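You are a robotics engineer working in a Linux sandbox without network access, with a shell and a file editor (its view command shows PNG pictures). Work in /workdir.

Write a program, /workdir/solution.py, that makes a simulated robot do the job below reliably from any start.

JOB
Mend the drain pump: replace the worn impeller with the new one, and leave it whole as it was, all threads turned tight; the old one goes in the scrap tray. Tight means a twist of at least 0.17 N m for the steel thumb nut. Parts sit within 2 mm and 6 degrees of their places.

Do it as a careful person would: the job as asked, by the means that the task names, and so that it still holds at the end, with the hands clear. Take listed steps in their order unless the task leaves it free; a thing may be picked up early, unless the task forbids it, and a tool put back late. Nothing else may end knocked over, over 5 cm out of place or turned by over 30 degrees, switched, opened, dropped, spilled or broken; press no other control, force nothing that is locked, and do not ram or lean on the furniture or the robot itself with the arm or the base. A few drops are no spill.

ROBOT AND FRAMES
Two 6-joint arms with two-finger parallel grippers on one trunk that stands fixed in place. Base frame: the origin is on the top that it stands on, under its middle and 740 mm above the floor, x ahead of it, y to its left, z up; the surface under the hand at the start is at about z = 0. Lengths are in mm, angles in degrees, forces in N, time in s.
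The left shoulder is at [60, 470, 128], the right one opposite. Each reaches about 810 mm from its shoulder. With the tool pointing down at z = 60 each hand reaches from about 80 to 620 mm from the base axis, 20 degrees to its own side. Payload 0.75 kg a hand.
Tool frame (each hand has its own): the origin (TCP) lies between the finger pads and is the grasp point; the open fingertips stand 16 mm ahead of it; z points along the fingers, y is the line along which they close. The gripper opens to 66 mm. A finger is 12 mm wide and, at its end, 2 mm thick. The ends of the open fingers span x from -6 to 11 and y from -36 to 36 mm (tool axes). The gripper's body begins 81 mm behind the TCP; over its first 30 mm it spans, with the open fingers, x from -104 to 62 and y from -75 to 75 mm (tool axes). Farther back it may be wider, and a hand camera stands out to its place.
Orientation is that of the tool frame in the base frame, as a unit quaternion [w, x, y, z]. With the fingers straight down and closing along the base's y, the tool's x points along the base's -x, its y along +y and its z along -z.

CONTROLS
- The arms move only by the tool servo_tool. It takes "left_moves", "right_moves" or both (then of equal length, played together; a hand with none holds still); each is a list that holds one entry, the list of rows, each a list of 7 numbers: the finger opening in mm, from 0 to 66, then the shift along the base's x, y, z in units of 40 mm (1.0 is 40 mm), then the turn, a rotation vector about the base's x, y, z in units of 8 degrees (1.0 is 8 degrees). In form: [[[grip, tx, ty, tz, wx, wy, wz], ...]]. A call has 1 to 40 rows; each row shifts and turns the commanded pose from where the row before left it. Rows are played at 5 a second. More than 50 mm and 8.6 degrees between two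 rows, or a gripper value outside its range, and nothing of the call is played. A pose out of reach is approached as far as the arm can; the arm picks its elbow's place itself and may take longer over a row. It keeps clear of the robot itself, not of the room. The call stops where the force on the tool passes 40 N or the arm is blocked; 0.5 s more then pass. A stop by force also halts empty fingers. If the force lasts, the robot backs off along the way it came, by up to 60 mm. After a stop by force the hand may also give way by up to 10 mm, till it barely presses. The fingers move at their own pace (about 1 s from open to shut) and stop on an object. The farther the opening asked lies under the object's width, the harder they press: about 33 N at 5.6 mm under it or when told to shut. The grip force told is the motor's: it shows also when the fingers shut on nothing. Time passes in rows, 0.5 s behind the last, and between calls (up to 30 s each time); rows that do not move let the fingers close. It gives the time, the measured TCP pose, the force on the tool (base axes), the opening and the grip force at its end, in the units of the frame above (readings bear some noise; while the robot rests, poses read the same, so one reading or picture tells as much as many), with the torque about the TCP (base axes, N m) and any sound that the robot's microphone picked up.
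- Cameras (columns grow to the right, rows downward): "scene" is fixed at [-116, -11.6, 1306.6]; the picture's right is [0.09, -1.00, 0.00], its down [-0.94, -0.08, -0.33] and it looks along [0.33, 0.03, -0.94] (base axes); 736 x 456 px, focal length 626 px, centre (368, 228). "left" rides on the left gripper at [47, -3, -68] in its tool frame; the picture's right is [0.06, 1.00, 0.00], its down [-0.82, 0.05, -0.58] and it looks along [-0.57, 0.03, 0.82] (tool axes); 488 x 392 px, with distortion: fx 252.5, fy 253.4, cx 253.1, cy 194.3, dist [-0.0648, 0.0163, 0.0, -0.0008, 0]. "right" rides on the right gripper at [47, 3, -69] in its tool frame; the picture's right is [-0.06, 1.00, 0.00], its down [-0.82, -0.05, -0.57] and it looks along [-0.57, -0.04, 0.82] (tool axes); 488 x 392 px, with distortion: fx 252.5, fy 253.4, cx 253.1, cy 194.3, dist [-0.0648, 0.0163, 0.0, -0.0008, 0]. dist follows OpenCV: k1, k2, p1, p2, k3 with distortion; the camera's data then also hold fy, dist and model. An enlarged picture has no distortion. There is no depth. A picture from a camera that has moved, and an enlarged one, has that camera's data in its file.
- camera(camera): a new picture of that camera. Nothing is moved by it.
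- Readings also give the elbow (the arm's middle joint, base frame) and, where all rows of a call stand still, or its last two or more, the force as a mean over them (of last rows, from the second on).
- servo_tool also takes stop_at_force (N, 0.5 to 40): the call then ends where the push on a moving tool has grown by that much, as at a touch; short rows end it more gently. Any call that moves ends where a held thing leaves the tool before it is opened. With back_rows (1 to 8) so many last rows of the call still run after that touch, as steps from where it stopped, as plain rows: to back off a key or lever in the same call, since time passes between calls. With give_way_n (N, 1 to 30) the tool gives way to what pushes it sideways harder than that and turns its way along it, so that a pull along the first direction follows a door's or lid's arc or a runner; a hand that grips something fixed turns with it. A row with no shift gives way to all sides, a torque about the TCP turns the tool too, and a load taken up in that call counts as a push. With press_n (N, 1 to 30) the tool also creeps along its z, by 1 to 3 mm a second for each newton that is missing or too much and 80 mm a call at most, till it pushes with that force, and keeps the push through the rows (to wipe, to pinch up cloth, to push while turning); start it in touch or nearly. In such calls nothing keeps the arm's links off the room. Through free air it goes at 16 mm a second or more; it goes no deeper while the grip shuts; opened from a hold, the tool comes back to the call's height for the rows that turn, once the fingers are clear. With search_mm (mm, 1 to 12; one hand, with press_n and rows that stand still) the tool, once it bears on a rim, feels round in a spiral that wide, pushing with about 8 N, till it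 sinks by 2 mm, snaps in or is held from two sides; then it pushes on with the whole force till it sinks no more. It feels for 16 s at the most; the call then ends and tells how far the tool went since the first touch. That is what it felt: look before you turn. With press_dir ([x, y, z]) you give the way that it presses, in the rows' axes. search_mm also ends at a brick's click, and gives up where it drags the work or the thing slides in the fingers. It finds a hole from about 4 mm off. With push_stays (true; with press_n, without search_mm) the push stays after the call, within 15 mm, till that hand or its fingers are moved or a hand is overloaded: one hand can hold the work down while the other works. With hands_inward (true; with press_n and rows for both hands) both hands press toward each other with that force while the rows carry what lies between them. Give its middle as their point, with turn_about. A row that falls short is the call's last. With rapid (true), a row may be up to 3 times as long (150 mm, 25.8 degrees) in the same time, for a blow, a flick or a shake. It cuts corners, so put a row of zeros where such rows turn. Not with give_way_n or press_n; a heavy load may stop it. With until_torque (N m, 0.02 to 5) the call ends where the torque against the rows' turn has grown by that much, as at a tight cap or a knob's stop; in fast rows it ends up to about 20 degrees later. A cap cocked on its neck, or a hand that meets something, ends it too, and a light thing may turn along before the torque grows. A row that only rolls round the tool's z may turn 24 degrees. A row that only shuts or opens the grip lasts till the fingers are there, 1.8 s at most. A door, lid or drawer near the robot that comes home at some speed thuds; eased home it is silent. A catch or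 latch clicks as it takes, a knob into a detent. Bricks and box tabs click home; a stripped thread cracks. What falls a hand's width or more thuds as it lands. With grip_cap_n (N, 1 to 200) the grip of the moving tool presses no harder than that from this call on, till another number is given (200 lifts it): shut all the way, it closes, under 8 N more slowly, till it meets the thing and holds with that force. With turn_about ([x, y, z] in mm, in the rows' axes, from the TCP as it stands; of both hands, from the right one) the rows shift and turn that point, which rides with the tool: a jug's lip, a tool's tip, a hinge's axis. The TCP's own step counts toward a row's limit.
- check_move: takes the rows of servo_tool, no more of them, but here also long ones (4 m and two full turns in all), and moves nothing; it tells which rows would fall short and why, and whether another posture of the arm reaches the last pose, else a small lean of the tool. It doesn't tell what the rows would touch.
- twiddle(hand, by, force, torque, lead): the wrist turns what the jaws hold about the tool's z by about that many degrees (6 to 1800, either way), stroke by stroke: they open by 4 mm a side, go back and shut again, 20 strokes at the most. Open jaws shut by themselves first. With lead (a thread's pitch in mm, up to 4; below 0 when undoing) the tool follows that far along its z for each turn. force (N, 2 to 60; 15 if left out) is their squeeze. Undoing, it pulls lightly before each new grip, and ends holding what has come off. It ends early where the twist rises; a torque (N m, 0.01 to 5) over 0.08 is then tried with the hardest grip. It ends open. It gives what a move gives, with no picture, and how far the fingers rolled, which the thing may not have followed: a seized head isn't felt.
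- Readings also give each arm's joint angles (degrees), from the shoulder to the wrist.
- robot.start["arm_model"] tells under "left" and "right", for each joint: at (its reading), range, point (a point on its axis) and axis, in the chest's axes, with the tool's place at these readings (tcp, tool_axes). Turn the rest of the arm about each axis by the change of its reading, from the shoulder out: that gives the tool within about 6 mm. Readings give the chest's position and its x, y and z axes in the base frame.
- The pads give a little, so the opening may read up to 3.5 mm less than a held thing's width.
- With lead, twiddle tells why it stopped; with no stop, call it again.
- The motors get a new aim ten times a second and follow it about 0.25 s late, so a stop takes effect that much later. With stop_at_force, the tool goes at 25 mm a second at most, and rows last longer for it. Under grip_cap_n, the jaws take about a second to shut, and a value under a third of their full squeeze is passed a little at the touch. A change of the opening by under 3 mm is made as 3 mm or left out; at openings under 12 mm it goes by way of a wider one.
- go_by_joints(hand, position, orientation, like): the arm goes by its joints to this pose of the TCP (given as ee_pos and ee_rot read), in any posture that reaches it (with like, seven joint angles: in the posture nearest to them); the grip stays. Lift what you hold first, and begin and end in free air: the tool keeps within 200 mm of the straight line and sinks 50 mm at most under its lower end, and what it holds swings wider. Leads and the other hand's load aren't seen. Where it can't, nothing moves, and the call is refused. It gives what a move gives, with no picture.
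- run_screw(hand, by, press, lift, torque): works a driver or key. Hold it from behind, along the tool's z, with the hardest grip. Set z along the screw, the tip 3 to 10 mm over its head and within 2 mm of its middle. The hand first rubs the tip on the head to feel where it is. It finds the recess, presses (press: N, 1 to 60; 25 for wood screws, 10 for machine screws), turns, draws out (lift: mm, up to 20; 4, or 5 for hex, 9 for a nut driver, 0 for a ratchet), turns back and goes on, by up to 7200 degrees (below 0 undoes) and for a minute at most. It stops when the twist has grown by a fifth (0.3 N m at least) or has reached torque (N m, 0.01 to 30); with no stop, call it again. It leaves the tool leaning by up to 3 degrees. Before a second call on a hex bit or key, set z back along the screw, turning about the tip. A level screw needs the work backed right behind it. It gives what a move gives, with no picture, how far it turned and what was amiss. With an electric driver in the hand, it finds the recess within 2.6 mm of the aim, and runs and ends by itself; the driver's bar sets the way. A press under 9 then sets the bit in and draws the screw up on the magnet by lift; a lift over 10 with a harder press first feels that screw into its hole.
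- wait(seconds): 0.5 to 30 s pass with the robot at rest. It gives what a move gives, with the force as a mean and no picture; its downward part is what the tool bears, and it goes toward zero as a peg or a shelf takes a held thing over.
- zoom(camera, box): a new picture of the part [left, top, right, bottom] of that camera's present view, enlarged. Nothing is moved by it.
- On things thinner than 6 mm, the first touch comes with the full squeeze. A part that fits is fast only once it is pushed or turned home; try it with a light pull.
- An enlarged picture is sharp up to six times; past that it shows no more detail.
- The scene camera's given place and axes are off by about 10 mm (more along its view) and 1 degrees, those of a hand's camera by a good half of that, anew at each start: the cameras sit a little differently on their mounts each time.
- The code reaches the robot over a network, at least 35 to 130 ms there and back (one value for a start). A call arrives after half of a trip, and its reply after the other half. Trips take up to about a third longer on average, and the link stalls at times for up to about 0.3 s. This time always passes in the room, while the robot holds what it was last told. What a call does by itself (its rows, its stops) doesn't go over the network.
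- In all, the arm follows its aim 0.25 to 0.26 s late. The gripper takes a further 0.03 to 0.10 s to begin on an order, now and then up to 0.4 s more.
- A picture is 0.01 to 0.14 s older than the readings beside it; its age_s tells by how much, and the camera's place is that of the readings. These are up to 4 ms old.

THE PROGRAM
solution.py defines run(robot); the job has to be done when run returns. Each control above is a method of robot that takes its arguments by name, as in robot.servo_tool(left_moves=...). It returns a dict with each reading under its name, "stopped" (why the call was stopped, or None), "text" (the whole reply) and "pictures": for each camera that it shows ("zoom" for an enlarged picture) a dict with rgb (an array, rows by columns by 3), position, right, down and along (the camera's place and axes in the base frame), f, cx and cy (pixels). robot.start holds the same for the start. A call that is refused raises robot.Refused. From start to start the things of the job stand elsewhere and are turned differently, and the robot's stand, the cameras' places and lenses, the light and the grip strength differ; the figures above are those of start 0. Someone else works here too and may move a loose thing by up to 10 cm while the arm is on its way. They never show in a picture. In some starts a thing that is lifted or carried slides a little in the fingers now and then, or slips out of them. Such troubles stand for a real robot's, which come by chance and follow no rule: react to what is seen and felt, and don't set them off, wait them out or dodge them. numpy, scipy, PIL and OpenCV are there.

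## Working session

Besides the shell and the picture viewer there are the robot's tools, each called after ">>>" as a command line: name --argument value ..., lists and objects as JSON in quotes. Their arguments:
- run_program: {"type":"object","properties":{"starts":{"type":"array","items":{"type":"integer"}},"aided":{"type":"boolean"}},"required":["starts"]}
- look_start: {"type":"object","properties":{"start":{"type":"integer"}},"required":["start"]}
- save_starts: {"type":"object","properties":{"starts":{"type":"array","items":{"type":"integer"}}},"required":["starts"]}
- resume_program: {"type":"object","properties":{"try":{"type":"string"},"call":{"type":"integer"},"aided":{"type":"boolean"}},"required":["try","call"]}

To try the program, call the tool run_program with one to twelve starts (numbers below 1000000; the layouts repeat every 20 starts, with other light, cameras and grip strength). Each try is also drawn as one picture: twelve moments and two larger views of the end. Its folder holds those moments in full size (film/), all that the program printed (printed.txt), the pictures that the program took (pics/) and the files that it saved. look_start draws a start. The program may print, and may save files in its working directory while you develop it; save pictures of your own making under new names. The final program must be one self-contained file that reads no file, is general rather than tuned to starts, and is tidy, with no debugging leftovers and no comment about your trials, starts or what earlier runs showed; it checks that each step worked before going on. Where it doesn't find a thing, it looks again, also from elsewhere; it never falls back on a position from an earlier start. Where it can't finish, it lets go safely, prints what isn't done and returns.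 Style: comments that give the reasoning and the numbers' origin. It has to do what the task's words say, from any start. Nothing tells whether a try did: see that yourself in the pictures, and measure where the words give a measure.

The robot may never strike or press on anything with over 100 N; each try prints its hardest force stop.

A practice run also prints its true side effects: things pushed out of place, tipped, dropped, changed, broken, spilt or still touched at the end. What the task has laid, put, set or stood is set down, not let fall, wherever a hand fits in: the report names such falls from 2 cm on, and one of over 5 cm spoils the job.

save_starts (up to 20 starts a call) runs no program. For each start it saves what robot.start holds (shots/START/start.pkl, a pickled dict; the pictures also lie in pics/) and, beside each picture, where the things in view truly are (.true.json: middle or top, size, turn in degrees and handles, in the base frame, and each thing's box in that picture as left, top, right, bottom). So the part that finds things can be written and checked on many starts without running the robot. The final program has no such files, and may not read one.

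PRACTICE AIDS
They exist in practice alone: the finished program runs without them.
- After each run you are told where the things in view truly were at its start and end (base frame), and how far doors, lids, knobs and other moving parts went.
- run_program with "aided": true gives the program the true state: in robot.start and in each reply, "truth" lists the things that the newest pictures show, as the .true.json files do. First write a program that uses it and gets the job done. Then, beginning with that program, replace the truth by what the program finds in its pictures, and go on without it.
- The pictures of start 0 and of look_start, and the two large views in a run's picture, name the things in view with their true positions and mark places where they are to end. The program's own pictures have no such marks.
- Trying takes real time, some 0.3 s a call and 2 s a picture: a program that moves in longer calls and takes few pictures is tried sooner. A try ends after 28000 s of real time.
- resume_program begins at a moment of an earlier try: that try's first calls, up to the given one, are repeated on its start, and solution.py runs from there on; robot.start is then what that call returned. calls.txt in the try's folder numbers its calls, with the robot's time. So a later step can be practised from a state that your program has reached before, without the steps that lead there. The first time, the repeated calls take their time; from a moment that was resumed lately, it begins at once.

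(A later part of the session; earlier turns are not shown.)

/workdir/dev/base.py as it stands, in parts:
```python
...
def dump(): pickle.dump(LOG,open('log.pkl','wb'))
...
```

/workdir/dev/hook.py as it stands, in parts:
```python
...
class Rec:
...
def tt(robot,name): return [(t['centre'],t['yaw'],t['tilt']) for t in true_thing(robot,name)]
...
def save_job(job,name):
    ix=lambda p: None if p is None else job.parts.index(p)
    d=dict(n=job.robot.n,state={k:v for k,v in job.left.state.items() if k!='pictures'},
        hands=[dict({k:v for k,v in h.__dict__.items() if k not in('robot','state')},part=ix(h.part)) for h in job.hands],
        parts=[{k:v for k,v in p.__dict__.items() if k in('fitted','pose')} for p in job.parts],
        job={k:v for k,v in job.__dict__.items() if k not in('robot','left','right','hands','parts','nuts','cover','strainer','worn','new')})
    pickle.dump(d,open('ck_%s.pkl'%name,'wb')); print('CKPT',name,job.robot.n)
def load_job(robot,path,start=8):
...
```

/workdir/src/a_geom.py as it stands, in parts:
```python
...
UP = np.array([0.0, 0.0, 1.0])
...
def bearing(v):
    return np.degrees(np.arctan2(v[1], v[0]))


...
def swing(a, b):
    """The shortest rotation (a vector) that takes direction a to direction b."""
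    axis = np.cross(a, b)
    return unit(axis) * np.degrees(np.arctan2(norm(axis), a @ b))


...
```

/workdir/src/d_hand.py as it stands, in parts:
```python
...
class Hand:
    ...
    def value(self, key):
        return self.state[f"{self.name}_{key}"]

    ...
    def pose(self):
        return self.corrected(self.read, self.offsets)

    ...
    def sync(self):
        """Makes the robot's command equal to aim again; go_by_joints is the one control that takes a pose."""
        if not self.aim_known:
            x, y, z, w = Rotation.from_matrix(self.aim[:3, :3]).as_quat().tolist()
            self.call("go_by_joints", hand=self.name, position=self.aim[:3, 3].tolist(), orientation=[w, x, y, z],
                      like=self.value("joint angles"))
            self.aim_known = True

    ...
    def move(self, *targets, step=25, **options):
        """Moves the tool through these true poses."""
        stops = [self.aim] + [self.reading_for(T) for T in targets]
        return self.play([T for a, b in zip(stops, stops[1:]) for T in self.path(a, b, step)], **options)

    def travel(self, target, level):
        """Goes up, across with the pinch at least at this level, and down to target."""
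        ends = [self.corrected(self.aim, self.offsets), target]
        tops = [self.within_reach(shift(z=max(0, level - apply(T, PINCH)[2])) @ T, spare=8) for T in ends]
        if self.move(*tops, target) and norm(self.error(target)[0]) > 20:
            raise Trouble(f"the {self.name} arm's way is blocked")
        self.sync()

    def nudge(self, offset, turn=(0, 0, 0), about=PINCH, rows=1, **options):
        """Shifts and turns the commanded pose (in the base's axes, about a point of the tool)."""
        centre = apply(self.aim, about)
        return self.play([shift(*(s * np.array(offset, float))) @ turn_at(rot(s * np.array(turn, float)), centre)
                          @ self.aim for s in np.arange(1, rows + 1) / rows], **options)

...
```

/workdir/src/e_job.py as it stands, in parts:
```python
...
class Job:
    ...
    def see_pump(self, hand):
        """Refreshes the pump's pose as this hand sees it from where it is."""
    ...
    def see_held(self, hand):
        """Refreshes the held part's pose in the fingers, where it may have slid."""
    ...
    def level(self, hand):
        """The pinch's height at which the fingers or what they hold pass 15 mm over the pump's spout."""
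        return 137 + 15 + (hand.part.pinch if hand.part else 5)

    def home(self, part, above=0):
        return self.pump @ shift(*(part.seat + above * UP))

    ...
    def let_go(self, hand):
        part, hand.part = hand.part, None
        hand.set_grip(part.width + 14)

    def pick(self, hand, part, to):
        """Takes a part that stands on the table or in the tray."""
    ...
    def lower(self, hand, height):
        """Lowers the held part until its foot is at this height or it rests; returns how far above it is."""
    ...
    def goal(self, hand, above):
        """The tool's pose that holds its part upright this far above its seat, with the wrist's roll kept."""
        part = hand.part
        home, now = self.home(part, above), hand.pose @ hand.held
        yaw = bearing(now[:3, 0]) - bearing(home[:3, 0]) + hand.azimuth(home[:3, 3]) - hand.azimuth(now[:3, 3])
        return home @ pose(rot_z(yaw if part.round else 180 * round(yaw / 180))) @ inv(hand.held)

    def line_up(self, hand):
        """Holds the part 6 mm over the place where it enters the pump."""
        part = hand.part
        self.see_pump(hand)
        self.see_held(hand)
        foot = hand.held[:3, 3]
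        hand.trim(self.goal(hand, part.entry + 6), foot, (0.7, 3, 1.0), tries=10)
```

```bash
cd /workdir && cat src/d_hand.py
```

```text
# ---------------------------------------------------------------- one arm

PINCH = np.array([0, 0, 11.0])  # the point of the tool that parts are held at, 5 mm above the fingertips


class Trouble(Exception):
    """A step did not work and trying again did not help."""


class Lost(Exception):
    """The part has left the fingers, or never was between them."""


def tool(point, yaw, lean=0, at=(0, 0, 0)):
    """A tool pose: fingers down, turned by yaw, then leaning about the line along which they close.

    The tool's point `at` lies at `point`. At yaw 0 the hand's camera is on the robot's side; a positive
    lean points the fingers away from it.
    """
    return pose(rot_z(yaw) @ rot([0, -lean, 0]) @ DOWN, point) @ shift(*-np.array(at, float))


class Hand:
    def __init__(self, robot, name, state):
        self.robot, self.name, self.state = robot, name, state
        arm = robot.start["arm_model"][name]
        joints = np.array(arm["point"])
        self.shoulder = joints[1] + robot.start["chest position"]
        self.upper, self.fore = norm(joints[3] - joints[1]), norm(joints[5] - joints[3])
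        self.length = norm(arm["tcp"] - joints[5])
        self.side = np.sign(self.shoulder[1])
        self.grip = 66
        self.aim, self.aim_known = pose(DOWN, self.read[:3, 3]), False  # the command, from which the rows count
        self.offsets = np.zeros(6)  # true joint angles less those read
        first = View(robot.start["pictures"][name])
        self.given_mount = inv(self.read) @ first.given
        self.mount = self.finger_mount = self.given_mount  # the camera in the tool's frame
        self.lens = first.f, first.centre + 0.5, first.size
        self.pads = np.zeros((2, 3))  # how far each finger sits from where it should
        self.part, self.held = None, None  # what the fingers hold, and its pose in the tool's frame

    # -------- readings and the arm's geometry

    def value(self, key):
        return self.state[f"{self.name}_{key}"]

    @property
    def gap(self):
        return self.value("finger_gap")

    @property
    def read(self):
        w, x, y, z = self.value("ee_rot")
        return pose(Rotation.from_quat([x, y, z, w]).as_matrix(), self.value("ee_pos"))

    @property
    def pose(self):
        return self.corrected(self.read, self.offsets)

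    def posture(self, T):
        """Wrist, elbow, the elbow's axis and the wrist's pitch axis of the elbow-up arm with its tool at T."""
        wrist = apply(T, [0, 0, -self.length])
        span = wrist - self.shoulder
        across = unit(np.cross(UP, span))
        cos = (self.upper ** 2 + span @ span - self.fore ** 2) / (2 * self.upper * norm(span))
        elbow = self.shoulder + rot(-across * np.degrees(np.arccos(min(cos, 1)))) @ unit(span) * self.upper
        return wrist, elbow, across, unit(np.cross(wrist - elbow, T[:3, 2]))

    def corrected(self, T, offsets):
        """Where the tool at T gets to when each of the six joints turns by its offset."""
        wrist, elbow, across, pitch_axis = self.posture(T)
        joints = ((self.shoulder, UP), (self.shoulder, across), (elbow, across),
                  (wrist, unit(wrist - elbow)), (wrist, pitch_axis), (wrist, T[:3, 2]))
        for (point, axis), angle in reversed(list(zip(joints, offsets))):
            T = turn_at(rot(axis * angle), point) @ T
        return T

    def reading_for(self, T):
        aim = T
        for _ in range(3):
            aim = aim @ inv(self.corrected(aim, self.offsets)) @ T
        return aim

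    def azimuth(self, point):
        return bearing(point - self.shoulder)

    def roll(self, T):
        """The last joint's angle: 0 with the camera toward the shoulder."""
        pitch_axis = self.posture(T)[3]
        return np.degrees(np.arctan2(-T[:3, 0] @ pitch_axis, T[:3, 1] @ pitch_axis))

    def spare_reach(self, T):
        """How many mm the arm could stretch further at T; below 0 where a joint would be near its end."""
        wrist, elbow, _, _ = self.posture(T)
        limits = (118 - norm(swing(unit(wrist - elbow), T[:3, 2])), norm((T[:3, 3] - self.shoulder)[:2]) - 190)
        return self.upper + self.fore - norm(wrist - self.shoulder) if min(limits) > 0 else min(limits)

    def leaning(self, T, lean, about=PINCH):
        """T, leaning outward in the arm's plane about a point of the tool."""
        centre = apply(T, about)
        return turn_at(rot(-lean * np.cross(UP, heading(self.azimuth(centre)))), centre) @ T

    def lean_needed(self, T, spare=12, about=PINCH):
        return next((lean for lean in range(60) if self.spare_reach(self.leaning(T, lean, about)) >= spare), 60)

    def within_reach(self, T, spare=12, about=PINCH):
        return self.leaning(T, self.lean_needed(T, spare, about), about)

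    def watching(self, point, distance, roll=0):
        """A pose from which the camera sees a point that far below the tool just ahead of the fingertips."""
        at = (-0.3 * distance, 0, distance)
        return self.within_reach(tool(point, self.azimuth(point) + roll, at=at), about=at)

    # -------- motion

    def call(self, control, **options):
        reply = getattr(self.robot, control)(**options)
        self.state.update(reply)
        return reply

    def play(self, aims, **options):
        """Leads the commanded pose through these poses; returns why it stopped, if it did."""
        rows, last = [], self.aim
        for T in aims:
            rows.append([float(self.grip), *((T[:3, 3] - last[:3, 3]) / 40).tolist(),
                         *(rotvec(T[:3, :3] @ last[:3, :3].T) / 8).tolist()])
            last = T
        for k in range(0, len(rows), 40):
            stopped = self.call("servo_tool", **{f"{self.name}_moves": [rows[k:k + 40]]}, **options)["stopped"] or ""
            if stopped:
                break
        self.aim = last
        if stopped or "press_n" in options:
            # The robot has chosen a new command: near the reading, and tilted as before unless it says so.
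            self.aim, self.aim_known = self.read, False
            if "measured" not in stopped:
                self.aim = pose(rot(swing(self.read[:3, 2], last[:3, 2])) @ self.read[:3, :3], self.read[:3, 3])
        if self.part and ("left the tool" in stopped or self.gap < self.part.width - 5):
            raise Lost
        return stopped

    def sync(self):
        """Makes the robot's command equal to aim again; go_by_joints is the one control that takes a pose."""
        if not self.aim_known:
            x, y, z, w = Rotation.from_matrix(self.aim[:3, :3]).as_quat().tolist()
            self.call("go_by_joints", hand=self.name, position=self.aim[:3, 3].tolist(), orientation=[w, x, y, z],
                      like=self.value("joint angles"))
            self.aim_known = True

    def path(self, a, b, step):
        """Poses on the straight line from a to b, with the wrist rolling the way that its range allows."""
        leans = [swing(-UP, T[:3, 2]) for T in (a, b)]
        yaws = [self.azimuth(T[:3, 3]) + wrap(bearing(-(rot(-lean) @ T[:3, 0])) - self.azimuth(T[:3, 3]))
                for T, lean in zip((a, b), leans)]
        n = int(max(norm(b[:3, 3] - a[:3, 3]) / step, (abs(yaws[1] - yaws[0]) + norm(leans[1] - leans[0])) / 8)) + 1
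        return [pose(rot(leans[0] + s * (leans[1] - leans[0])) @ rot_z(yaws[0] + s * (yaws[1] - yaws[0])) @ DOWN,
                     a[:3, 3] + s * (b[:3, 3] - a[:3, 3])) for s in np.arange(1, n + 1) / n]

    def move(self, *targets, step=25, **options):
        """Moves the tool through these true poses."""
        stops = [self.aim] + [self.reading_for(T) for T in targets]
        return self.play([T for a, b in zip(stops, stops[1:]) for T in self.path(a, b, step)], **options)

    def travel(self, target, level):
        """Goes up, across with the pinch at least at this level, and down to target."""
        ends = [self.corrected(self.aim, self.offsets), target]
        tops = [self.within_reach(shift(z=max(0, level - apply(T, PINCH)[2])) @ T, spare=8) for T in ends]
        if self.move(*tops, target) and norm(self.error(target)[0]) > 20:
            raise Trouble(f"the {self.name} arm's way is blocked")
        self.sync()

    def nudge(self, offset, turn=(0, 0, 0), about=PINCH, rows=1, **options):
        """Shifts and turns the commanded pose (in the base's axes, about a point of the tool)."""
        centre = apply(self.aim, about)
        return self.play([shift(*(s * np.array(offset, float))) @ turn_at(rot(s * np.array(turn, float)), centre)
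                          @ self.aim for s in np.arange(1, rows + 1) / rows], **options)

    def spin(self, angle, rise=0, step=23.9, **options):
        """Rolls the last joint (clockwise from above if positive); such rows allow 24 degrees and 0.4 mm."""
        n = int(max(abs(angle) / step, abs(rise) / 0.39)) + 1
        return self.play([self.aim @ pose(rot_z(angle * s), (0, 0, -rise * s)) for s in np.arange(1, n + 1) / n],
                         **options)

    def spin_to(self, roll, **options):
        return self.spin(self.roll(self.aim) - roll, **options)

    def error(self, target, point=PINCH):
        """The shift of a point of the tool and the turn that would bring the tool to target."""
        now = self.pose
        return apply(target, point) - apply(now, point), rotvec(target[:3, :3] @ now[:3, :3].T)

    def trim(self, target, point=PINCH, within=(1.5, 2.5, 1.5), tries=6):
        """Brings a point of the tool to its place at target, within so many mm sideways and in height and
        so many degrees.

        Friction holds each joint until the command has moved some mm on and then lets it jump, so only
        what is out of bounds is corrected, and by 0.6 of its size.
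        """
        for _ in range(tries):
            offset, turn = self.error(target, point)
            out = np.array([norm(offset[:2]), abs(offset[2]), norm(turn)]) > within
            if not out.any():
                break
            self.nudge(0.6 * offset * out[[0, 0, 1]], 0.6 * turn * out[2], point)
        note("trim", _, *self.error(target, point))  # DBG

    def set_grip(self, opening, **options):
        self.grip = opening
        self.nudge((0, 0, 0), rows=2, **options)
        return self.gap

    # -------- the hand's camera

    def camera_pose(self):
        return self.pose @ self.mount

    def finger_outline(self, finger, gap):
        sign = (1, -1)[finger]
        return (FINGERTIP + [0, gap / 2, 0]) * [1, sign, 1] + self.pads[finger]

    def look(self, points=None, margin=12):
        """A picture enlarged to hold these points of the base frame, or the whole view."""
        if points is None:
            picture = self.robot.camera(camera=self.name)["pictures"][self.name]
        else:
            f, centre, size = self.lens
            seen = apply(inv(self.camera_pose()), np.atleast_2d(points))
            pixels = np.clip(centre + f * seen[:, :2] / np.maximum(seen[:, 2:], 10), 0, size)
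            lo, hi = pixels.min(0) - margin, pixels.max(0) + margin
            half = size / 2 * np.clip(((hi - lo) / size).max(), 1 / 5, 0.92)
            middle = np.clip((lo + hi) / 2, half, size - half)
            box = np.round(np.r_[middle - half, middle + half]).astype(int).tolist()
            picture = self.robot.zoom(camera=self.name, box=box)["pictures"]["zoom"]
        view = View(picture)
        view.read, view.gap, view.pose = self.read, self.gap, self.camera_pose()
        for finger in (0, 1):
            corners = view.pixel(apply(inv(self.mount), self.finger_outline(finger, self.gap)))
            ends = [corners[tip] + 3000 * unit(corners[end] - corners[tip]) for tip, end in ((1, 0), (3, 4))]
            polygon = np.round(np.vstack([ends[0], corners[1:4], ends[1]])).astype(np.int32)
            cv2.fillPoly(view.blocked, [polygon], 1)
            cv2.polylines(view.blocked, [polygon], True, 1, int(2.4 * view.f / 90) + 3)  # 1.2 mm all round
        return view

    def see_fingers(self):
        """Finds the camera's true place on the hand from the fingertips at two openings."""
        views = []
        for opening in (30, 58):
            self.set_grip(opening)
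            views.append(self.look(apply(self.pose, [[x, y, 8] for x in (-25, 25) for y in (-44, 44)])))
        spots = [(i, s) for i, n in enumerate((12, 1, 8, 12)) for s in (np.arange(n) + 1) / (n + 1)]

        def outline(view, finger, offset):
            corners = self.finger_outline(finger, view.gap) - self.pads[finger]
            points = np.array([corners[i] + s * (corners[i + 1] - corners[i]) for i, s in spots])
            pixels = view.pixel(apply(inv(self.given_mount), points + np.asarray(offset)[..., None, :]))
            corners = view.pixel(apply(inv(self.given_mount), corners))
            along = unit(np.diff(corners, axis=0))[[i for i, _ in spots]]
            return pixels, along[:, ::-1] * [-1, 1] * (1, -1)[finger]  # the normals point outward

        # The mount is some 5 mm off, so all places within 13 mm are tried for dark inside, light outside.
        grid = np.mgrid[-13:13.1, -13:13.1, -12:12.1:3].reshape(3, -1).T
        score = 0
        for view in views:
            grey = cv2.GaussianBlur(np.log(view.rgb.max(2).astype(np.float32) + 8), (0, 0), 1.5)
            for finger in (0, 1):
                pixels, normals = outline(view, finger, grid)
                contrast = view.sample(pixels + 5 * normals, grey) - view.sample(pixels - 5 * normals, grey)
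                score = score + np.clip(contrast, -0.4, 0.4).mean(1)
        x = np.r_[grid[np.argmax(score)], np.zeros(6)]
        for reach in (9, 5, 3):
            found = []
            for view in views:
                for finger in (0, 1):
                    pixels, normals = outline(view, finger, x[:3] + x[3:].reshape(2, 3)[finger])
                    offsets, strength = view.edges_across(pixels, normals, reach, 1)
                    found.append((view, finger, pixels + offsets * normals, strength[:, 0] > 6))

            def misses(x):
                # Fingers sit about 0.6 mm off each and have a little play, worth 2 px.
                parts = [x[3:] / 0.6]
                for view, finger, edge, valid in found:
                    pixels, normals = outline(view, finger, x[:3] + x[3:].reshape(2, 3)[finger])
                    parts.append(((pixels - edge) * normals).sum(1)[valid] / 2)
                return np.concatenate(parts)
            result = least_squares(misses, x, loss="soft_l1")
            x = result.x
        self.finger_mount = shift(*-x[:3]) @ self.given_mount
        self.mount, self.pads = self.finger_mount, x[3:].reshape(2, 3)
        return (np.abs(result.fun[6:]) < 1).sum() / (4 * len(spots))

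    def calibrate(self, sightings, pump):
        """Fits the joints' offsets, the camera's mount and the pump's place to sightings of the pump.

        A sighting is a pose as read and the pump's pose in the camera's frame. The spreads allowed are
        those given for the robot: the wrist's joints err by degrees, the big joints by half a degree.
        """
        tip = np.array([0, 0, 16.0])

        def unpack(x):
            mount = shift(*x[6:9]) @ turn_at(rot(x[9:12]), tip) @ self.finger_mount
            return x[:6], mount, pose(rot_z(x[14]) @ pump[:3, :3], pump[:3, 3] + [x[12], x[13], 0])

        def misses(x):
            offsets, mount, place = unpack(x)
            parts = [x / [0.5, 0.5, 0.5, 3, 3, 3, 0.6, 0.5, 0.8, 0.5, 0.5, 0.5, 50, 50, 20]]
            for read, seen in sightings:
                T = self.corrected(read, offsets) @ mount @ seen
                parts.append((apply(T, 100 * UP) - apply(place, 100 * UP)) / 0.6)
                parts.append(rotvec(T[:3, :3] @ place[:3, :3].T) / [0.2, 0.2, 0.4])
            return np.concatenate(parts)
        result = least_squares(misses, np.zeros(15))
        self.offsets, self.mount, place = unpack(result.x)
        return place, float(np.sqrt(np.mean(result.fun[15:] ** 2)))
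```

```bash
cd /workdir && cat src/e_job.py dev/hook.py dev/e16.py b.sh; cat dev/lib.py
```

```text
# ---------------------------------------------------------------- the parts and the work on them

PUMP_BOX = [(x, y, z) for x in (-80, 80) for y, z in ((-55, 0), (55, 0), (0, 112))]
THREAD = 6  # a nut comes free 6 mm above its seat, after six turns
FOUND = 0.55  # a right fit finds 0.6 to 0.95 of a model's edges, a wrong one up to 0.45


class Part:
    """A loose part. seat: where its foot sits in the pump's frame. entry: how far above that it first meets
    the pump. pinch, width, squeeze: at what height, across how many mm and how hard it is held."""

    def __init__(self, name, solids, seat, entry, pinch, width, squeeze, radius):
        self.name, self.solids, self.seat, self.entry = name, solids, np.array(seat, float), entry
        self.pinch, self.width, self.squeeze, self.radius = pinch, width, squeeze, radius
        self.round = solids is not COVER
        self.fitted, self.pose = True, None  # it is either home on the pump or stands somewhere

    def box(self, T, margin=0):
        r = self.radius + margin
        return apply(T, [(x, y, z) for x in (-r, r) for y in (-r, r) for z in (0, self.pinch + 12)])


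class Job:
    def __init__(self, robot):
        state = dict(robot.start)
        self.robot = robot
        self.left, self.right = self.hands = [Hand(robot, name, state) for name in ("left", "right")]
        self.nuts = [Part("thumb nut", NUT, (x, 0, 95.3), 16.1, 12, 23, 33, 12) for x in (-STUD, STUD)]
        self.cover = Part("cover", COVER, (0, 0, 89.2), 22.2, 35, 29, 33, 72)
        self.strainer = Part("strainer", STRAINER, (0, 0, 82.1), 4.1, 19, 39, 14, 30)  # thin plastic
        self.worn, self.new = (Part(name, IMPELLER, (0, 0, 68.2), 15.5, 22, 15, 33, 24)
                               for name in ("worn impeller", "new impeller"))
        self.new.fitted = False
        self.parts = [*self.nuts, self.cover, self.strainer, self.worn, self.new]
        self.pump = None

    # -------- seeing

    def pump_solids(self):
        return MOTOR + [solid.moved(part.seat) for part in self.parts if part.fitted for solid in part.solids]

    def see_pump(self, hand):
        """Refreshes the pump's pose as this hand sees it from where it is."""
        view, solids = hand.look(apply(self.pump, PUMP_BOX)), self.pump_solids()
        others = [(hand.part.solids, hand.pose @ hand.held)] if hand.part else []

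        def refine(T):
            return fit(view, solids, T, (10, 6, 4, 3, 2), others, (8, 8, 2, 0.5, 0.5, 5), 90 * UP)
        T, score = refine(self.pump)
        if score < 0.75:
            turned = [self.pump @ pose(rot_z(yaw)) for yaw in range(-12, 13, 3)]
            T, score = max([(T, score), *map(refine, search(view, solids, turned, 30, others))], key=lambda r: r[1])
        note("pump", score, apply(T, 100 * UP) - apply(self.pump, 100 * UP), rotvec(T[:3, :3] @ self.pump[:3, :3].T), view=view, items=[(solids, T), *others])  # DBG
        if score < FOUND:
            raise Trouble("the pump is not where it was")
        self.pump = T

    def see_held(self, hand):
        """Refreshes the held part's pose in the fingers, where it may have slid."""
        part = hand.part
        view = hand.look(part.box(hand.pose @ hand.held, 3))
        view.pose = hand.mount  # so the fit is in the tool's frame, where the pads centre the part in y
        held, score = fit(view, part.solids, hand.held, (24, 14, 8, 5, 3, 2), slack=(4, 1, 4, 1.5, 5, 5),
                          pivot=part.pinch * UP)
        note("held", score, apply(held, part.pinch * UP), swing(-UP, held[:3, 2]), view=view, items=[(part.solids, held)])  # DBG
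        if score >= FOUND:
            hand.held = held
        return score >= FOUND

    def see_loose(self, hand, part, radius):
        """Looks for a part that stands within radius of where it was."""
        view = hand.look(part.box(part.pose, radius))
        poses = [part.pose]
        if not part.round:
            poses = [T @ pose(rot_z(yaw)) for T in search(view, part.solids[:3], poses, radius)
                     for yaw in range(0, 180, 3)]
        fits = [fit(view, part.solids, T, (8, 5, 3, 2), slack=(5, 5, 2, 1, 1, 5))
                for T in search(view, part.solids, poses, radius if part.round else 2)]
        T, score = max(fits, key=lambda r: r[1], default=(part.pose, 0))
        note("loose", part.name, score, T[:3, 3], T[:3, 3] - part.pose[:3, 3], view=view, items=[(part.solids, T)])  # DBG
        if score >= FOUND:
            part.pose = upright(T)
        return score >= FOUND

    # -------- handling

    def level(self, hand):
        """The pinch's height at which the fingers or what they hold pass 15 mm over the pump's spout."""
        return 137 + 15 + (hand.part.pinch if hand.part else 5)

    def home(self, part, above=0):
        return self.pump @ shift(*(part.seat + above * UP))

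    def grasp(self, hand, part, at, to):
        """The tool's pose for taking a part at one pose, such that the arm reaches the other pose too."""
        here, there = (apply(T, part.pinch * UP) for T in (at, to))
        lean = max(hand.lean_needed(tool(point, hand.azimuth(point), at=PINCH), spare=8) for point in (here, there))
        yaw = hand.azimuth(here)
        if not part.round:  # the wrist is to be straight where the cover's turn matters: on the pump
            yaw += wrap(hand.azimuth(there) + bearing(at[:3, 0]) - bearing(to[:3, 0]) - yaw, 180)
        return tool(here, yaw, lean, PINCH)

    def close_on(self, hand, part, T, squeeze=None):
        gap = hand.set_grip(0, grip_cap_n=squeeze or part.squeeze)
        if abs(gap - part.width) > 2.5:
            raise Lost
        hand.part, hand.held = part, inv(hand.pose) @ T

    def let_go(self, hand):
        part, hand.part = hand.part, None
        hand.set_grip(part.width + 14)

    def pick(self, hand, part, to):
        """Takes a part that stands on the table or in the tray."""
        hand.set_grip(min(66, part.width + 24))
        hand.travel(hand.watching(apply(part.pose, part.pinch * UP), 70), self.level(hand))
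        if not self.see_loose(hand, part, 30):
            raise Lost
        grasp = self.grasp(hand, part, part.pose, to)
        hand.move(hand.within_reach(shift(z=35) @ grasp, spare=5), shift(z=22) @ grasp)
        hand.trim(shift(z=22) @ grasp, within=(2, 4, 2))
        if not self.see_loose(hand, part, 8):
            raise Lost
        grasp = self.grasp(hand, part, part.pose, to)
        hand.nudge(hand.error(grasp)[0], rows=3)
        hand.trim(grasp)
        self.close_on(hand, part, part.pose)
        hand.nudge(25 * UP, rows=3)
        self.see_held(hand)

    def lower(self, hand, height):
        """Lowers the held part until its foot is at this height or it rests; returns how far above it is."""
        def above():
            return (hand.pose @ hand.held)[2, 3] - height
        for _ in range(4):
            before = above()
            # 8 mm beyond makes up for the arm's lag and presses with some 8 N at the most.
            stopped = hand.nudge(-(before + 8) * UP, rows=int((before + 8) / 5) + 1, stop_at_force=6)
            note("lower", before, above(), hand.value("ft_force"), bool(stopped))  # DBG
            if above() < 1.5 or before - above() < 1.5:
                break
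        return above()

    def put_down(self, hand, place):
        """Stands the held part on a level surface at this point."""
        part = hand.part
        self.see_held(hand)
        turn = rot_z(hand.azimuth(place) - bearing(-hand.pose[:3, 0]))
        standing = pose(turn @ upright(hand.pose @ hand.held)[:3, :3], place)
        hand.travel(hand.within_reach(shift(z=25) @ standing @ inv(hand.held), spare=5), self.level(hand))
        self.see_held(hand)
        hand.move(shift(z=12) @ standing @ inv(hand.held))
        self.lower(hand, place[2])
        part.pose = upright(hand.pose @ hand.held)
        part.pose[2, 3] = place[2]
        self.let_go(hand)
        hand.nudge(35 * UP, rows=3)

    def goal(self, hand, above):
        """The tool's pose that holds its part upright this far above its seat, with the wrist's roll kept."""
        part = hand.part
        home, now = self.home(part, above), hand.pose @ hand.held
        yaw = bearing(now[:3, 0]) - bearing(home[:3, 0]) + hand.azimuth(home[:3, 3]) - hand.azimuth(now[:3, 3])
        return home @ pose(rot_z(yaw if part.round else 180 * round(yaw / 180))) @ inv(hand.held)

    def line_up(self, hand):
        """Holds the part 6 mm over the place where it enters the pump."""
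        part = hand.part
        self.see_pump(hand)
        self.see_held(hand)
        foot = hand.held[:3, 3]
        hand.trim(self.goal(hand, part.entry + 6), foot, (0.7, 3, 1.0), tries=10)


# ======== dev hooks
import os, pickle, time, copyreg
np.set_printoptions(precision=2, suppress=True, linewidth=200)
class Rec:
    me=None
    def __init__(s, robot): s.r=robot; s.start=robot.start; s.Refused=robot.Refused; s.n=0; s.truth=robot.start.get('truth'); Rec.me=s
    def __getattr__(s, k):
        def f(**kw):
            r=getattr(s.r,k)(**kw); s.n+=1
            if r.get('truth'): s.truth=r['truth']
            e=[l for l in extra(r) if 'as much as was asked' not in l] if not r.get('pictures') else []
            if e: print('   [%d %s]'%(s.n,k),' | '.join(e)[:260])
            return r
        return f
VIEWS=[]
def keep(view,tag,**kw):
    d={k:v for k,v in view.__dict__.items() if k!='image'}; d.update(kw,tag=tag); VIEWS.append(d)
def overlay(view,items,name=None,sc=2):
    im=cv2.resize(view.rgb,None,fx=sc,fy=sc,interpolation=cv2.INTER_CUBIC)
    for k,(solids,T) in enumerate(items):
        _,px,_=match(view,solids,T,[o for j,o in enumerate(items) if j!=k],spacing=3)
        for u in np.round((px+.5)*sc-.5).astype(int): im[u[1],u[0]]=[(255,0,255),(255,255,0),(255,0,0),(0,255,255)][k%4]
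    if name: cv2.imwrite(name+'.jpg',im[...,::-1],[cv2.IMWRITE_JPEG_QUALITY,93])
    return im
def note(tag,*a,view=None,items=()):
    n=Rec.me.n if Rec.me else 0
    print(n,tag,*[round(float(x),2) if isinstance(x,(float,np.floating)) else x for x in a])
    if view is not None and Rec.me:
        os.makedirs('v',exist_ok=True); overlay(view,items,'v/%04d_%s'%(n,tag),1)
        d={k:v for k,v in view.__dict__.items() if k!='image'}; d.update(tag=tag,poses=[T for _,T in items]); pickle.dump(d,open('v/%04d_%s.pkl'%(n,tag),'wb'))
def true_thing(robot,name): return [t for t in robot.truth or [] if t['name']==name and 'centre' in t]
def tt(robot,name): return [(t['centre'],t['yaw'],t['tilt']) for t in true_thing(robot,name)]
def show(h,t=''):
    T=h.pose; print('  ',t,'n',h.robot.n,'p',T[:3,3],'lean',swing(-UP,T[:3,2])[:2],'F',h.value('ft_force'),'T',h.value('ft_torque'),'gap',h.gap,h.value('gripper_force'),'roll %.1f'%h.roll(h.read))
def extra(r): return [l for l in r['text'].split('\n') if not l.startswith(('left_','right_','chest','clock','left j','right j'))]
SOLIDS=('IMPELLER','STRAINER','COVER','NUT')
def save_job(job,name):
    ix=lambda p: None if p is None else job.parts.index(p)
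    d=dict(n=job.robot.n,state={k:v for k,v in job.left.state.items() if k!='pictures'},
        hands=[dict({k:v for k,v in h.__dict__.items() if k not in('robot','state')},part=ix(h.part)) for h in job.hands],
        parts=[{k:v for k,v in p.__dict__.items() if k in('fitted','pose')} for p in job.parts],
        job={k:v for k,v in job.__dict__.items() if k not in('robot','left','right','hands','parts','nuts','cover','strainer','worn','new')})
    pickle.dump(d,open('ck_%s.pkl'%name,'wb')); print('CKPT',name,job.robot.n)
def load_job(robot,path,start=8):
    d=pickle.load(open(path,'rb')); now=robot.start; robot.start=pickle.load(open('/workdir/shots/%d/start.pkl'%(start%20),'rb'))
    job=Job(robot); robot.start=now; robot.n=d['n']; st=job.left.state; st.update(d['state']); st.update(now)
    for h,x in zip(job.hands,d['hands']):
        h.__dict__.update(x); h.part=None if x.get('part') is None else job.parts[x['part']]
    for p,x in zip(job.parts,d.get('parts',[])): p.__dict__.update(x)
    job.__dict__.update(d.get('job',{})); print('resume off',norm(np.array(d['state']['left_ee_pos'])-st['left_ee_pos']))
    return job,d
def run(robot):
    robot=Rec(robot); job,d=load_job(robot,'/workdir/runs/019_start8/ck_empty.pkl'); h=job.left; job.pump=d['P']
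    for p,xy in zip(job.parts,((296,155,0),(238,163,0),(397,105,0),(151,144,0),(134,64,0),(348,283,4))): p.fitted=False; p.pose=shift(*xy)
    p=job.new; job.pick(h,p,job.home(p,p.entry+10))
    h.travel(job.goal(h,p.entry+10),job.level(h)); save_job(job,'imp')
    for k in range(4):
        job.line_up(h); z=job.home(p)[2,3]
        job.lower(h,z); print((inv(job.home(p))@h.pose@h.held)[:3,3]); h.look(); print(tt(robot,'new impeller'),tt(robot,'pump motor'))
        for i in range(3):
            h.spin_to(100*(-1)**i,press_n=10); print('   pressed',(inv(job.home(p))@h.pose@h.held)[:3,3],h.value('ft_force'))
        job.see_held(h); print(tt(robot,'new impeller'),tt(robot,'pump motor'))
        if k==3: break
        for i in range(6): h.spin_to(140*(-1)**(i+1),rise=4.6)
        h.move(job.goal(h,p.entry+20)); h.sync(); h.spin_to(0); h.move(job.goal(h,p.entry+10))
    job.let_go(h); p.fitted=True; h.nudge(40*UP,rows=3); h.sync(); h.spin_to(0); job.see_pump(h); print(tt(robot,'new impeller')); save_job(job,'impin')
#!/bin/bash
cat src/[a-f]_*.py dev/hook.py $1 > solution.py; python3 -m py_compile solution.py
BOXP=[[x,y,z] for x in(-80,80) for y in (-55,55) for z in (0,)]+[[x,0,112] for x in (-72,72)]+[[0,y,137] for y in (-15,15)]
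def see(h,model,P,tag,big=False):
    v=h.look(apply(P,BOXP),margin=30 if big else 10)
    T,sc=fit(v,model,P,(20,14,10,8,5,3,2) if big else (10,6,4,3,2),pivot=(0,0,90))
    if big and sc<.7:
        m=colour_masks(v.rgb)['yellow'].astype(np.uint8); n,lab,st,ce=cv2.connectedComponentsWithStats(cv2.dilate(m,np.ones((9,9),np.uint8)))
        c=apply(P,[0,-42,38]); k=min(range(1,n),key=lambda k:norm(ce[k]-v.project(c)))
        for s in (1,.5,0):
            e=v.pose[:3,3]; P2=turn_at(rot(s*swing(unit(c-e),unit(v.ray(ce[k])))),e)@shift(*((1-s)*(v.on_plane(ce[k],38)-c)))@P
            T2,s2=fit(v,model,P2,(20,14,10,8,5,3,2),pivot=(0,0,90))
            if s2>sc: T,sc=T2,s2
    print('see',tag,'%.2f'%sc,apply(T,100*UP)-apply(P,100*UP),rotvec(T[:3,:3]@P[:3,:3].T)); keep(v,tag,P=T); return v,T,sc
def calib(h,P,model=None):
    c=P[:3,3]; az=h.azimuth(c)
    h.move(tool(h.shoulder*[1,1,0]+300*heading(az+h.side*15)+250*UP,az))
    print('fingers',h.see_fingers(),(h.mount-h.given_mount)[:3,3],h.pads.ravel())
    S=[]
    for k,(roll,z,back) in enumerate(((0,230,20),(-65,200,10),(65,200,10),(0,180,70),(0,190,30))):
        y=az+roll
        h.move(h.within_reach(tool(c+z*UP-back*heading(y),y)))
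        v,T,sc=see(h,model or WHOLE,P,'cal',big=k<2)
        S.append((v.read,inv(v.pose)@T)); P,rms=h.calibrate(S,P)
    print('   cal',rms,h.offsets,(h.mount-h.given_mount)[:3,3],P[:3,3],bearing(P[:3,0]))
    return P
def park(h):
    T=h.pose; h.move(h.within_reach(shift(0,0,max(0,200-T[2,3]))@T),tool(h.shoulder*[1,1,0]+300*heading(-h.side*15)+250*UP,-h.side*15))
def save(robot,name,hands,**kw):
    d=dict(kw,n=robot.n,hands=[{k:v for k,v in h.__dict__.items() if k not in('robot','state')} for h in hands],state={k:v for k,v in hands[0].state.items() if k!='pictures'})
    pickle.dump(d,open('ck_%s.pkl'%name,'wb')); pickle.dump(VIEWS,open('views.pkl','wb')); print('CKPT',name,robot.n)
def load(robot,path):
    d=pickle.load(open(path,'rb')); robot.n=d['n']; state=dict(d['state']); state.update(robot.start); hs=[]
    for x in d['hands']:
        h=Hand.__new__(Hand); h.__dict__.update(x,robot=robot,state=state); h.__dict__.setdefault('aim_known',True); hs.append(h)
    print('resume off',norm(np.array(d['state']['left_ee_pos'])-state['left_ee_pos']))
    return hs,d
def tt(robot,name): return [(t['centre'],t['yaw'],t['tilt']) for t in true_thing(robot,name)]
def around(T,r,z0,z1): return apply(T,[[x,y,z] for x in(-r,r) for y in (-r,r) for z in (z0,z1)])
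def shot(h,tag,pts=None,**kw):
    v=h.look(pts); keep(v,tag,**kw); cv2.imwrite('%s_%d.png'%(tag,h.robot.n),v.rgb[...,::-1]); return v
def strokes(h,n,axis,sign=-1,first=None,rise=0.83):
    axis=np.array(axis,float)
    for i in range(n):
        h.spin(h.roll(h.aim)-sign*150)
        for k in range(4):
            e=axis-apply(h.pose,[0,0,16])
            if abs(e[2])<3: break
            h.nudge((0,0,.7*e[2]))
        h.set_grip(0,grip_cap_n=first if i==0 and first else 10); g=h.gap
        h.spin(sign*300); print('   stroke',i,k,e,axis-apply(h.pose,[0,0,16]),g,h.value('ft_force')); h.set_grip(34)
        if i<6: axis[2]-=sign*rise
def zfix(h,G,within=(1.5,2.5),n=6):
    n0=h.robot.n; h.trim(G,within=within,tries=n); print('   zfix',h.robot.n-n0,*h.error(G,(0,0,16)))
def setdown(h,spot,yaw,zt,opening):
    h.move(tool(np.r_[spot,zt+25],yaw)); show(h,'over')
    r=h.nudge((0,0,-40),rows=8,stop_at_force=6); show(h,'down')
    h.set_grip(opening); show(h,'open'); h.nudge((0,0,50),rows=3); h.sync()
def orbit(h,P,model,tag,pts,z,yaw,views=((0,0),(-70,20),(70,20),(0,60))):
    for dy,back in views:
        y=yaw+dy; h.move(h.within_reach(tool(apply(P,[0,0,z])-back*heading(y),y)))
        T=P
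        if model: v,T,sc=see(h,model,P,tag+'_wide')
        shot(h,tag,pts,P=T)
    return T
```

```bash
cd /workdir
ls runs/020_start8 runs/020_start8/v runs/020_start8/film | head -80; tail -30 runs/020_start8/printed.txt; tail -5 runs/020_start8/calls.txt; nproc; free -g
```

```text
runs/020_start8:
calls.txt
ck_imp.pkl
ck_impin.pkl
film
film.png
pics
printed.txt
solution.py
v

runs/020_start8/film:
00_409s.png
01_431s.png
02_431s.png
03_456s.png
04_482s.png
05_509s.png
06_509s.png
07_537s.png
08_565s.png
09_596s.png
10_596s.png
11_620s.png

runs/020_start8/v:
0342_loose.jpg
0342_loose.pkl
0347_loose.jpg
0347_loose.pkl
0353_held.jpg
0353_held.pkl
0355_pump.jpg
0355_pump.pkl
0356_held.jpg
0356_held.pkl
0368_held.jpg
0368_held.pkl
0379_pump.jpg
0379_pump.pkl
0380_held.jpg
0380_held.pkl
0393_held.jpg
0393_held.pkl
0404_pump.jpg
0404_pump.pkl
0405_held.jpg
0405_held.pkl
0415_held.jpg
0415_held.pkl
0426_pump.jpg
0426_pump.pkl
0427_held.jpg
0427_held.pkl
0437_held.jpg
0437_held.pkl
0442_pump.jpg
0442_pump.pkl
393 held 0.74 [ 4.28  0.03 10.08] [ 0.3  0.2 -0. ]
[([246.0, 22.0, 82.0], -49.0, 0)] [([249.0, 21.0, 56.0], -122.0, 0)]
404 pump 0.91 [ 1.36 -2.07 -0.03] [-0.05 -0.02 -0.41]
405 held 0.81 [4.22 0.04 9.5 ] [ 0.36 -0.58  0.  ]
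407 trim 2 [ 0.03 -0.7   1.95] [-0.88 -0.19 -0.2 ]
408 lower 19.55 17.02 [1.0, 0.2, -2.0] True
409 lower 17.02 14.18 [0.1, 1.4, -1.8] True
410 lower 14.18 14.48 [-0.1, 2.6, -2.7] True
[ 1.42  1.57 14.48]
[([248.0, 20.0, 90.0], -144.0, 9)] [([250.0, 19.0, 56.0], -123.0, 0)]
   pressed [-0.57  0.47  9.5 ] [-3.1, 10.3, 7.1]
   pressed [ 2.09 -1.67  4.4 ] [-7.6, 10.7, 13.1]
   pressed [-2.31  1.51  2.34] [-3.8, 13.7, 14.8]
415 held 0.83 [ 6.86  0.02 10.22] [ 0.87  0.69 -0.  ]
[([248.0, 20.0, 82.0], -38.0, 0)] [([250.0, 18.0, 56.0], -123.0, 0)]
426 pump 0.93 [ 3.82 -2.27  0.15] [ 0.02  0.03 -2.09]
427 held 0.89 [6.82 0.09 9.67] [ 0.25 -1.99  0.  ]
430 trim 3 [0.58 0.16 2.29] [0.23 0.47 0.21]
431 lower 19.21 17.14 [-2.1, 4.0, -0.6] True
432 lower 17.14 16.51 [-1.9, 3.8, -1.3] True
[ 0.84  0.21 16.51]
[([251.0, 18.0, 97.0], -121.0, 1)] [([254.0, 17.0, 56.0], -125.0, 0)]
   pressed [-0.38  2.44 15.86] [-3.7, 14.3, 14.1]
   pressed [0.57 2.72 2.78] [-5.1, 11.6, 13.9]
   pressed [0.11 2.61 1.89] [-3.9, 15.3, 14.2]
437 held 0.8 [ 6.93  0.02 10.01] [ 0.95  0.75 -0.  ]
[([253.0, 16.0, 82.0], -29.0, 1)] [([255.0, 14.0, 56.0], -125.0, 0)]
442 pump 0.92 [ 1.18 -2.71 -0.28] [-0.09 -0.08 -1.12]
[([252.0, 16.0, 82.0], -28.0, 0)]
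CKPT impin 442
438 616.6 s servo_tool
439 617.8 s servo_tool
440 618.6 s go_by_joints
441 620.2 s servo_tool
442 620.3 s zoom
2
               total        used        free      shared  buff/cache   available
Mem:               3           0           3           0           0           3
Swap:              0           0           0
```

View /workdir/start0/pics/000_scene.png

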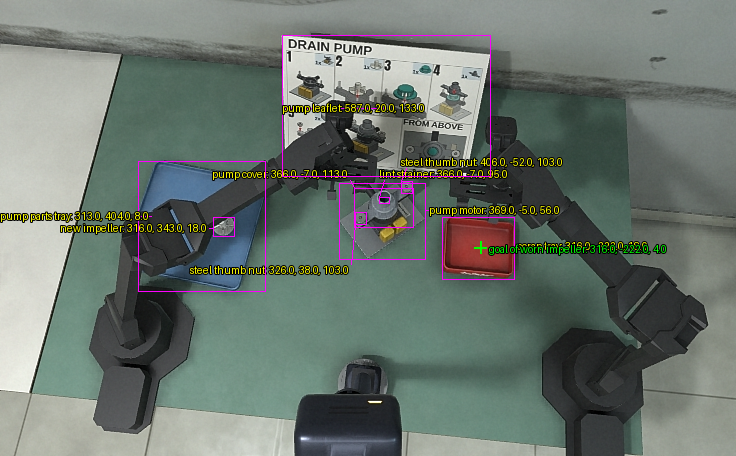

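```bash
cd /workdir && cat > dev/e17.py <<'EOF'
LOG=[]
_call=Hand.call
def _logged(self,control,**o):
    r=_call(self,control,**o); return r
_play=Hand.play
def _play2(self,aims,**o):
    s=_play(self,aims,**o)
    LOG.append(dict(n=self.robot.n,name=self.name,aim=self.aim,known=self.aim_known,read=self.read,q=self.value('joint angles'),F=self.value('ft_force'),T=self.value('ft_torque'),part=self.part and self.part.name,o=o,stopped=s))
    pickle.dump(LOG,open('log.pkl','wb')); return s
Hand.play=_play2
def rel(job,h,tag):
    T=inv(job.home(h.part))@h.pose@h.held
    print('  ',h.robot.n,tag,T[:3,3],'tilt',swing(UP,T[:3,2])[:2],'yaw %.1f'%bearing(T[:3,0]),'F',h.value('ft_force'),'t',h.state['clock']); return T[2,3]
def run(robot):
    robot=Rec(robot); job,d=load_job(robot,'/workdir/runs/020_start8/ck_impin.pkl'); h=job.left
    for p,name,offs in ((job.strainer,'lint strainer',((0,0),(2,0),(0,-2))),(job.cover,'pump cover',((0,0),(1.5,1.5),(0,0))),(job.nuts[0],'steel thumb nut',((0,0),(2,0),(0,-2)))):
        job.pick(h,p,job.home(p,p.entry+10))
        h.travel(job.goal(h,p.entry+10),job.level(h)); save_job(job,name.split()[-1]+'_held')
        for k,o in enumerate(offs):
            job.line_up(h); z=job.home(p)[2,3]
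            if any(o): h.nudge((*o,0))
            rel(job,h,'lined')
            job.lower(h,z+(6 if p in job.nuts else 0)); a=rel(job,h,'lowered')
            h.nudge((0,0,0),rows=2,press_n=6,search_mm=4); rel(job,h,'searched')
            job.see_held(h); print(tt(robot,name),tt(robot,'pump motor'))
            if k==2: break
            h.nudge((p.entry+12)*UP,rows=5); rel(job,h,'up'); h.move(job.goal(h,p.entry+10)); h.sync()
        job.let_go(h); h.nudge(40*UP,rows=3); h.sync(); p.fitted=True; job.see_pump(h); print(tt(robot,name)); save_job(job,name.split()[-1]+'_in')
EOF
./b.sh dev/e17.py
```

```text
(no output)
```

>>> resume_program --try "020_start8" --call 442 --aided true

```text
start 8: the program ran to its end; ended at 902 s after 193 calls; force stops 0; side effects: none; picture: runs/021_start8/film.png
truly, at the start (base frame, mm): pump motor middle [249.0, 21.0, 56.0], turned -123.0 degrees; new impeller middle [339.0, 292.0, 18.0], turned -80.0 degrees; lint strainer middle [246.0, 23.0, 95.0], turned -123.0 degrees; pump cover middle [246.0, 23.0, 113.0], turned -123.0 degrees; steel thumb nut middle [278.0, 73.0, 103.0], turned -123.0 degrees; steel thumb nut middle [214.0, -28.0, 103.0], turned -123.0 degrees; scrap tray top [308.0, -229.0, 4.0], turned -67.0 degrees; scrap tray middle [308.0, -229.0, 18.0], turned -67.0 degrees; pump leaflet middle [540.0, -78.0, 133.0], turned -100.0 degrees; pump parts tray middle [320.0, 349.0, 8.0], turned -80.0 degrees
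truly, at the end (base frame, mm): pump motor middle [250.0, 26.0, 56.0], turned -115.0 degrees; new impeller middle [246.0, 27.0, 82.0], turned -59.0 degrees; lint strainer middle [246.0, 27.0, 95.0], turned -129.0 degrees; pump cover middle [245.0, 27.0, 113.0], turned -114.0 degrees; steel thumb nut middle [272.0, 82.0, 109.0], turned 105.0 degrees; steel thumb nut middle [230.0, 173.0, 9.0], turned 121.0 degrees; worn impeller middle [130.0, 70.0, 14.0], turned -157.0 degrees; scrap tray top [308.0, -229.0, 4.0], turned -67.0 degrees; scrap tray middle [308.0, -229.0, 18.0], turned -67.0 degrees; pump parts tray middle [320.0, 352.0, 8.0], turned -81.0 degrees; pump leaflet middle [540.0, -78.0, 133.0], turned -100.0 degrees
True
595 lower 9.14 8.84 [-1.9, 3.6, -1.2] True
   595 lowered [-0.24  0.08 14.84] tilt [-0.02  0.29] yaw 116.9 F [-1.9, 3.6, -1.2] t 845.7
   [596 servo_tool] the left tool went since the first touch: [-0.1, 1.3, -8.9] | stopped in row 2 (left hand): it sank and bears again, or is held from two sides; the commanded pose is now the measured one
   596 searched [-0.1   0.81  5.66] tilt [ 0.83 -0.2 ] yaw 117.2 F [-0.8, -0.6, 0.8] t 849.8
597 held 0.72 [-0.83  0.1  10.62] [ 0.29 -0.92  0.  ]
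[([283.0, 66.0, 109.0], 96.0, 0), ([230.0, 173.0, 9.0], 121.0, 0)] [([253.0, 15.0, 56.0], -124.0, 0)]
   598 up [ 0.12  0.12 23.87] tilt [-0.56 -0.02] yaw 116.9 F [-0.6, -0.2, -2.6] t 851.4
601 pump 0.85 [-1.31  2.21  0.23] [ 0.17 -0.1   1.62]
602 held 0.79 [-0.58  0.09 10.33] [ 0.1  -1.28  0.  ]
609 trim 7 [0.52 0.25 2.13] [-0.   -0.19 -0.22]
   610 lined [ 0.05 -0.75 20.1 ] tilt [-0.29  0.12] yaw 115.3 F [-0.9, 0.7, -2.4] t 859.6
611 lower 14.09 -0.62 [1.8, -1.3, -4.6] False
   611 lowered [-0.86  0.36  5.37] tilt [ 0.56 -0.27] yaw 115.4 F [1.8, -1.3, -4.6] t 861.1
   [612 servo_tool] the left tool went since the first touch: [-2.1, 4.6, -0.5]
   612 searched [-3.57 -3.23  4.96] tilt [ 2.49 -0.71] yaw 116.3 F [4.3, -2.3, 9.8] t 878.3
613 held 0.76 [-0.76  0.08  9.85] [ 0.71  1.25 -0.  ]
[([279.0, 75.0, 109.0], 102.0, 0), ([230.0, 173.0, 9.0], 121.0, 0)] [([253.0, 20.0, 56.0], -119.0, 0)]
   614 up [ -5.08 -14.33  13.37] tilt [-3.2   1.09] yaw 115.6 F [-2.1, 3.9, -3.7] t 880.0
617 pump 0.87 [-2.14  8.03  0.13] [0.18 0.06 7.43]
618 held 0.79 [-0.89  0.01  9.99] [ 0.58  1.87 -0.  ]
626 trim 8 [ 0.03 -0.65  1.55] [-0.54 -0.25 -0.3 ]
   627 lined [ 0.42  0.05 22.4 ] tilt [-0.36  0.25] yaw 108.2 F [-0.6, 2.3, -2.0] t 889.8
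628 lower 16.4 8.79 [-0.7, 1.4, -0.5] True
629 lower 8.79 8.37 [-0.7, 3.1, -1.0] True
   629 lowered [ 0.54 -0.72 14.38] tilt [ 0.18 -0.23] yaw 108.4 F [-0.7, 3.1, -1.0] t 892.6
   [630 servo_tool] the left tool went since the first touch: [0.9, 2.0, -9.7] | stopped in row 2 (left hand): it sank and bears again, or is held from two sides; the commanded pose is now the measured one
   630 searched [-0.6   0.42  4.73] tilt [ 0.95 -0.61] yaw 109.0 F [-0.4, 0.3, 0.7] t 899.1
631 held 0.8 [-0.85  0.05  9.84] [ 0.98  2.86 -0.  ]
[([272.0, 82.0, 109.0], 105.0, 0), ([230.0, 173.0, 9.0], 121.0, 0)] [([250.0, 26.0, 56.0], -115.0, 0)]
635 pump 0.82 [-0.59  0.36 -0.72] [0.05 0.01 0.03]
[([272.0, 82.0, 109.0], 105.0, 0), ([230.0, 173.0, 9.0], 121.0, 0)]
CKPT nut_in 635
```

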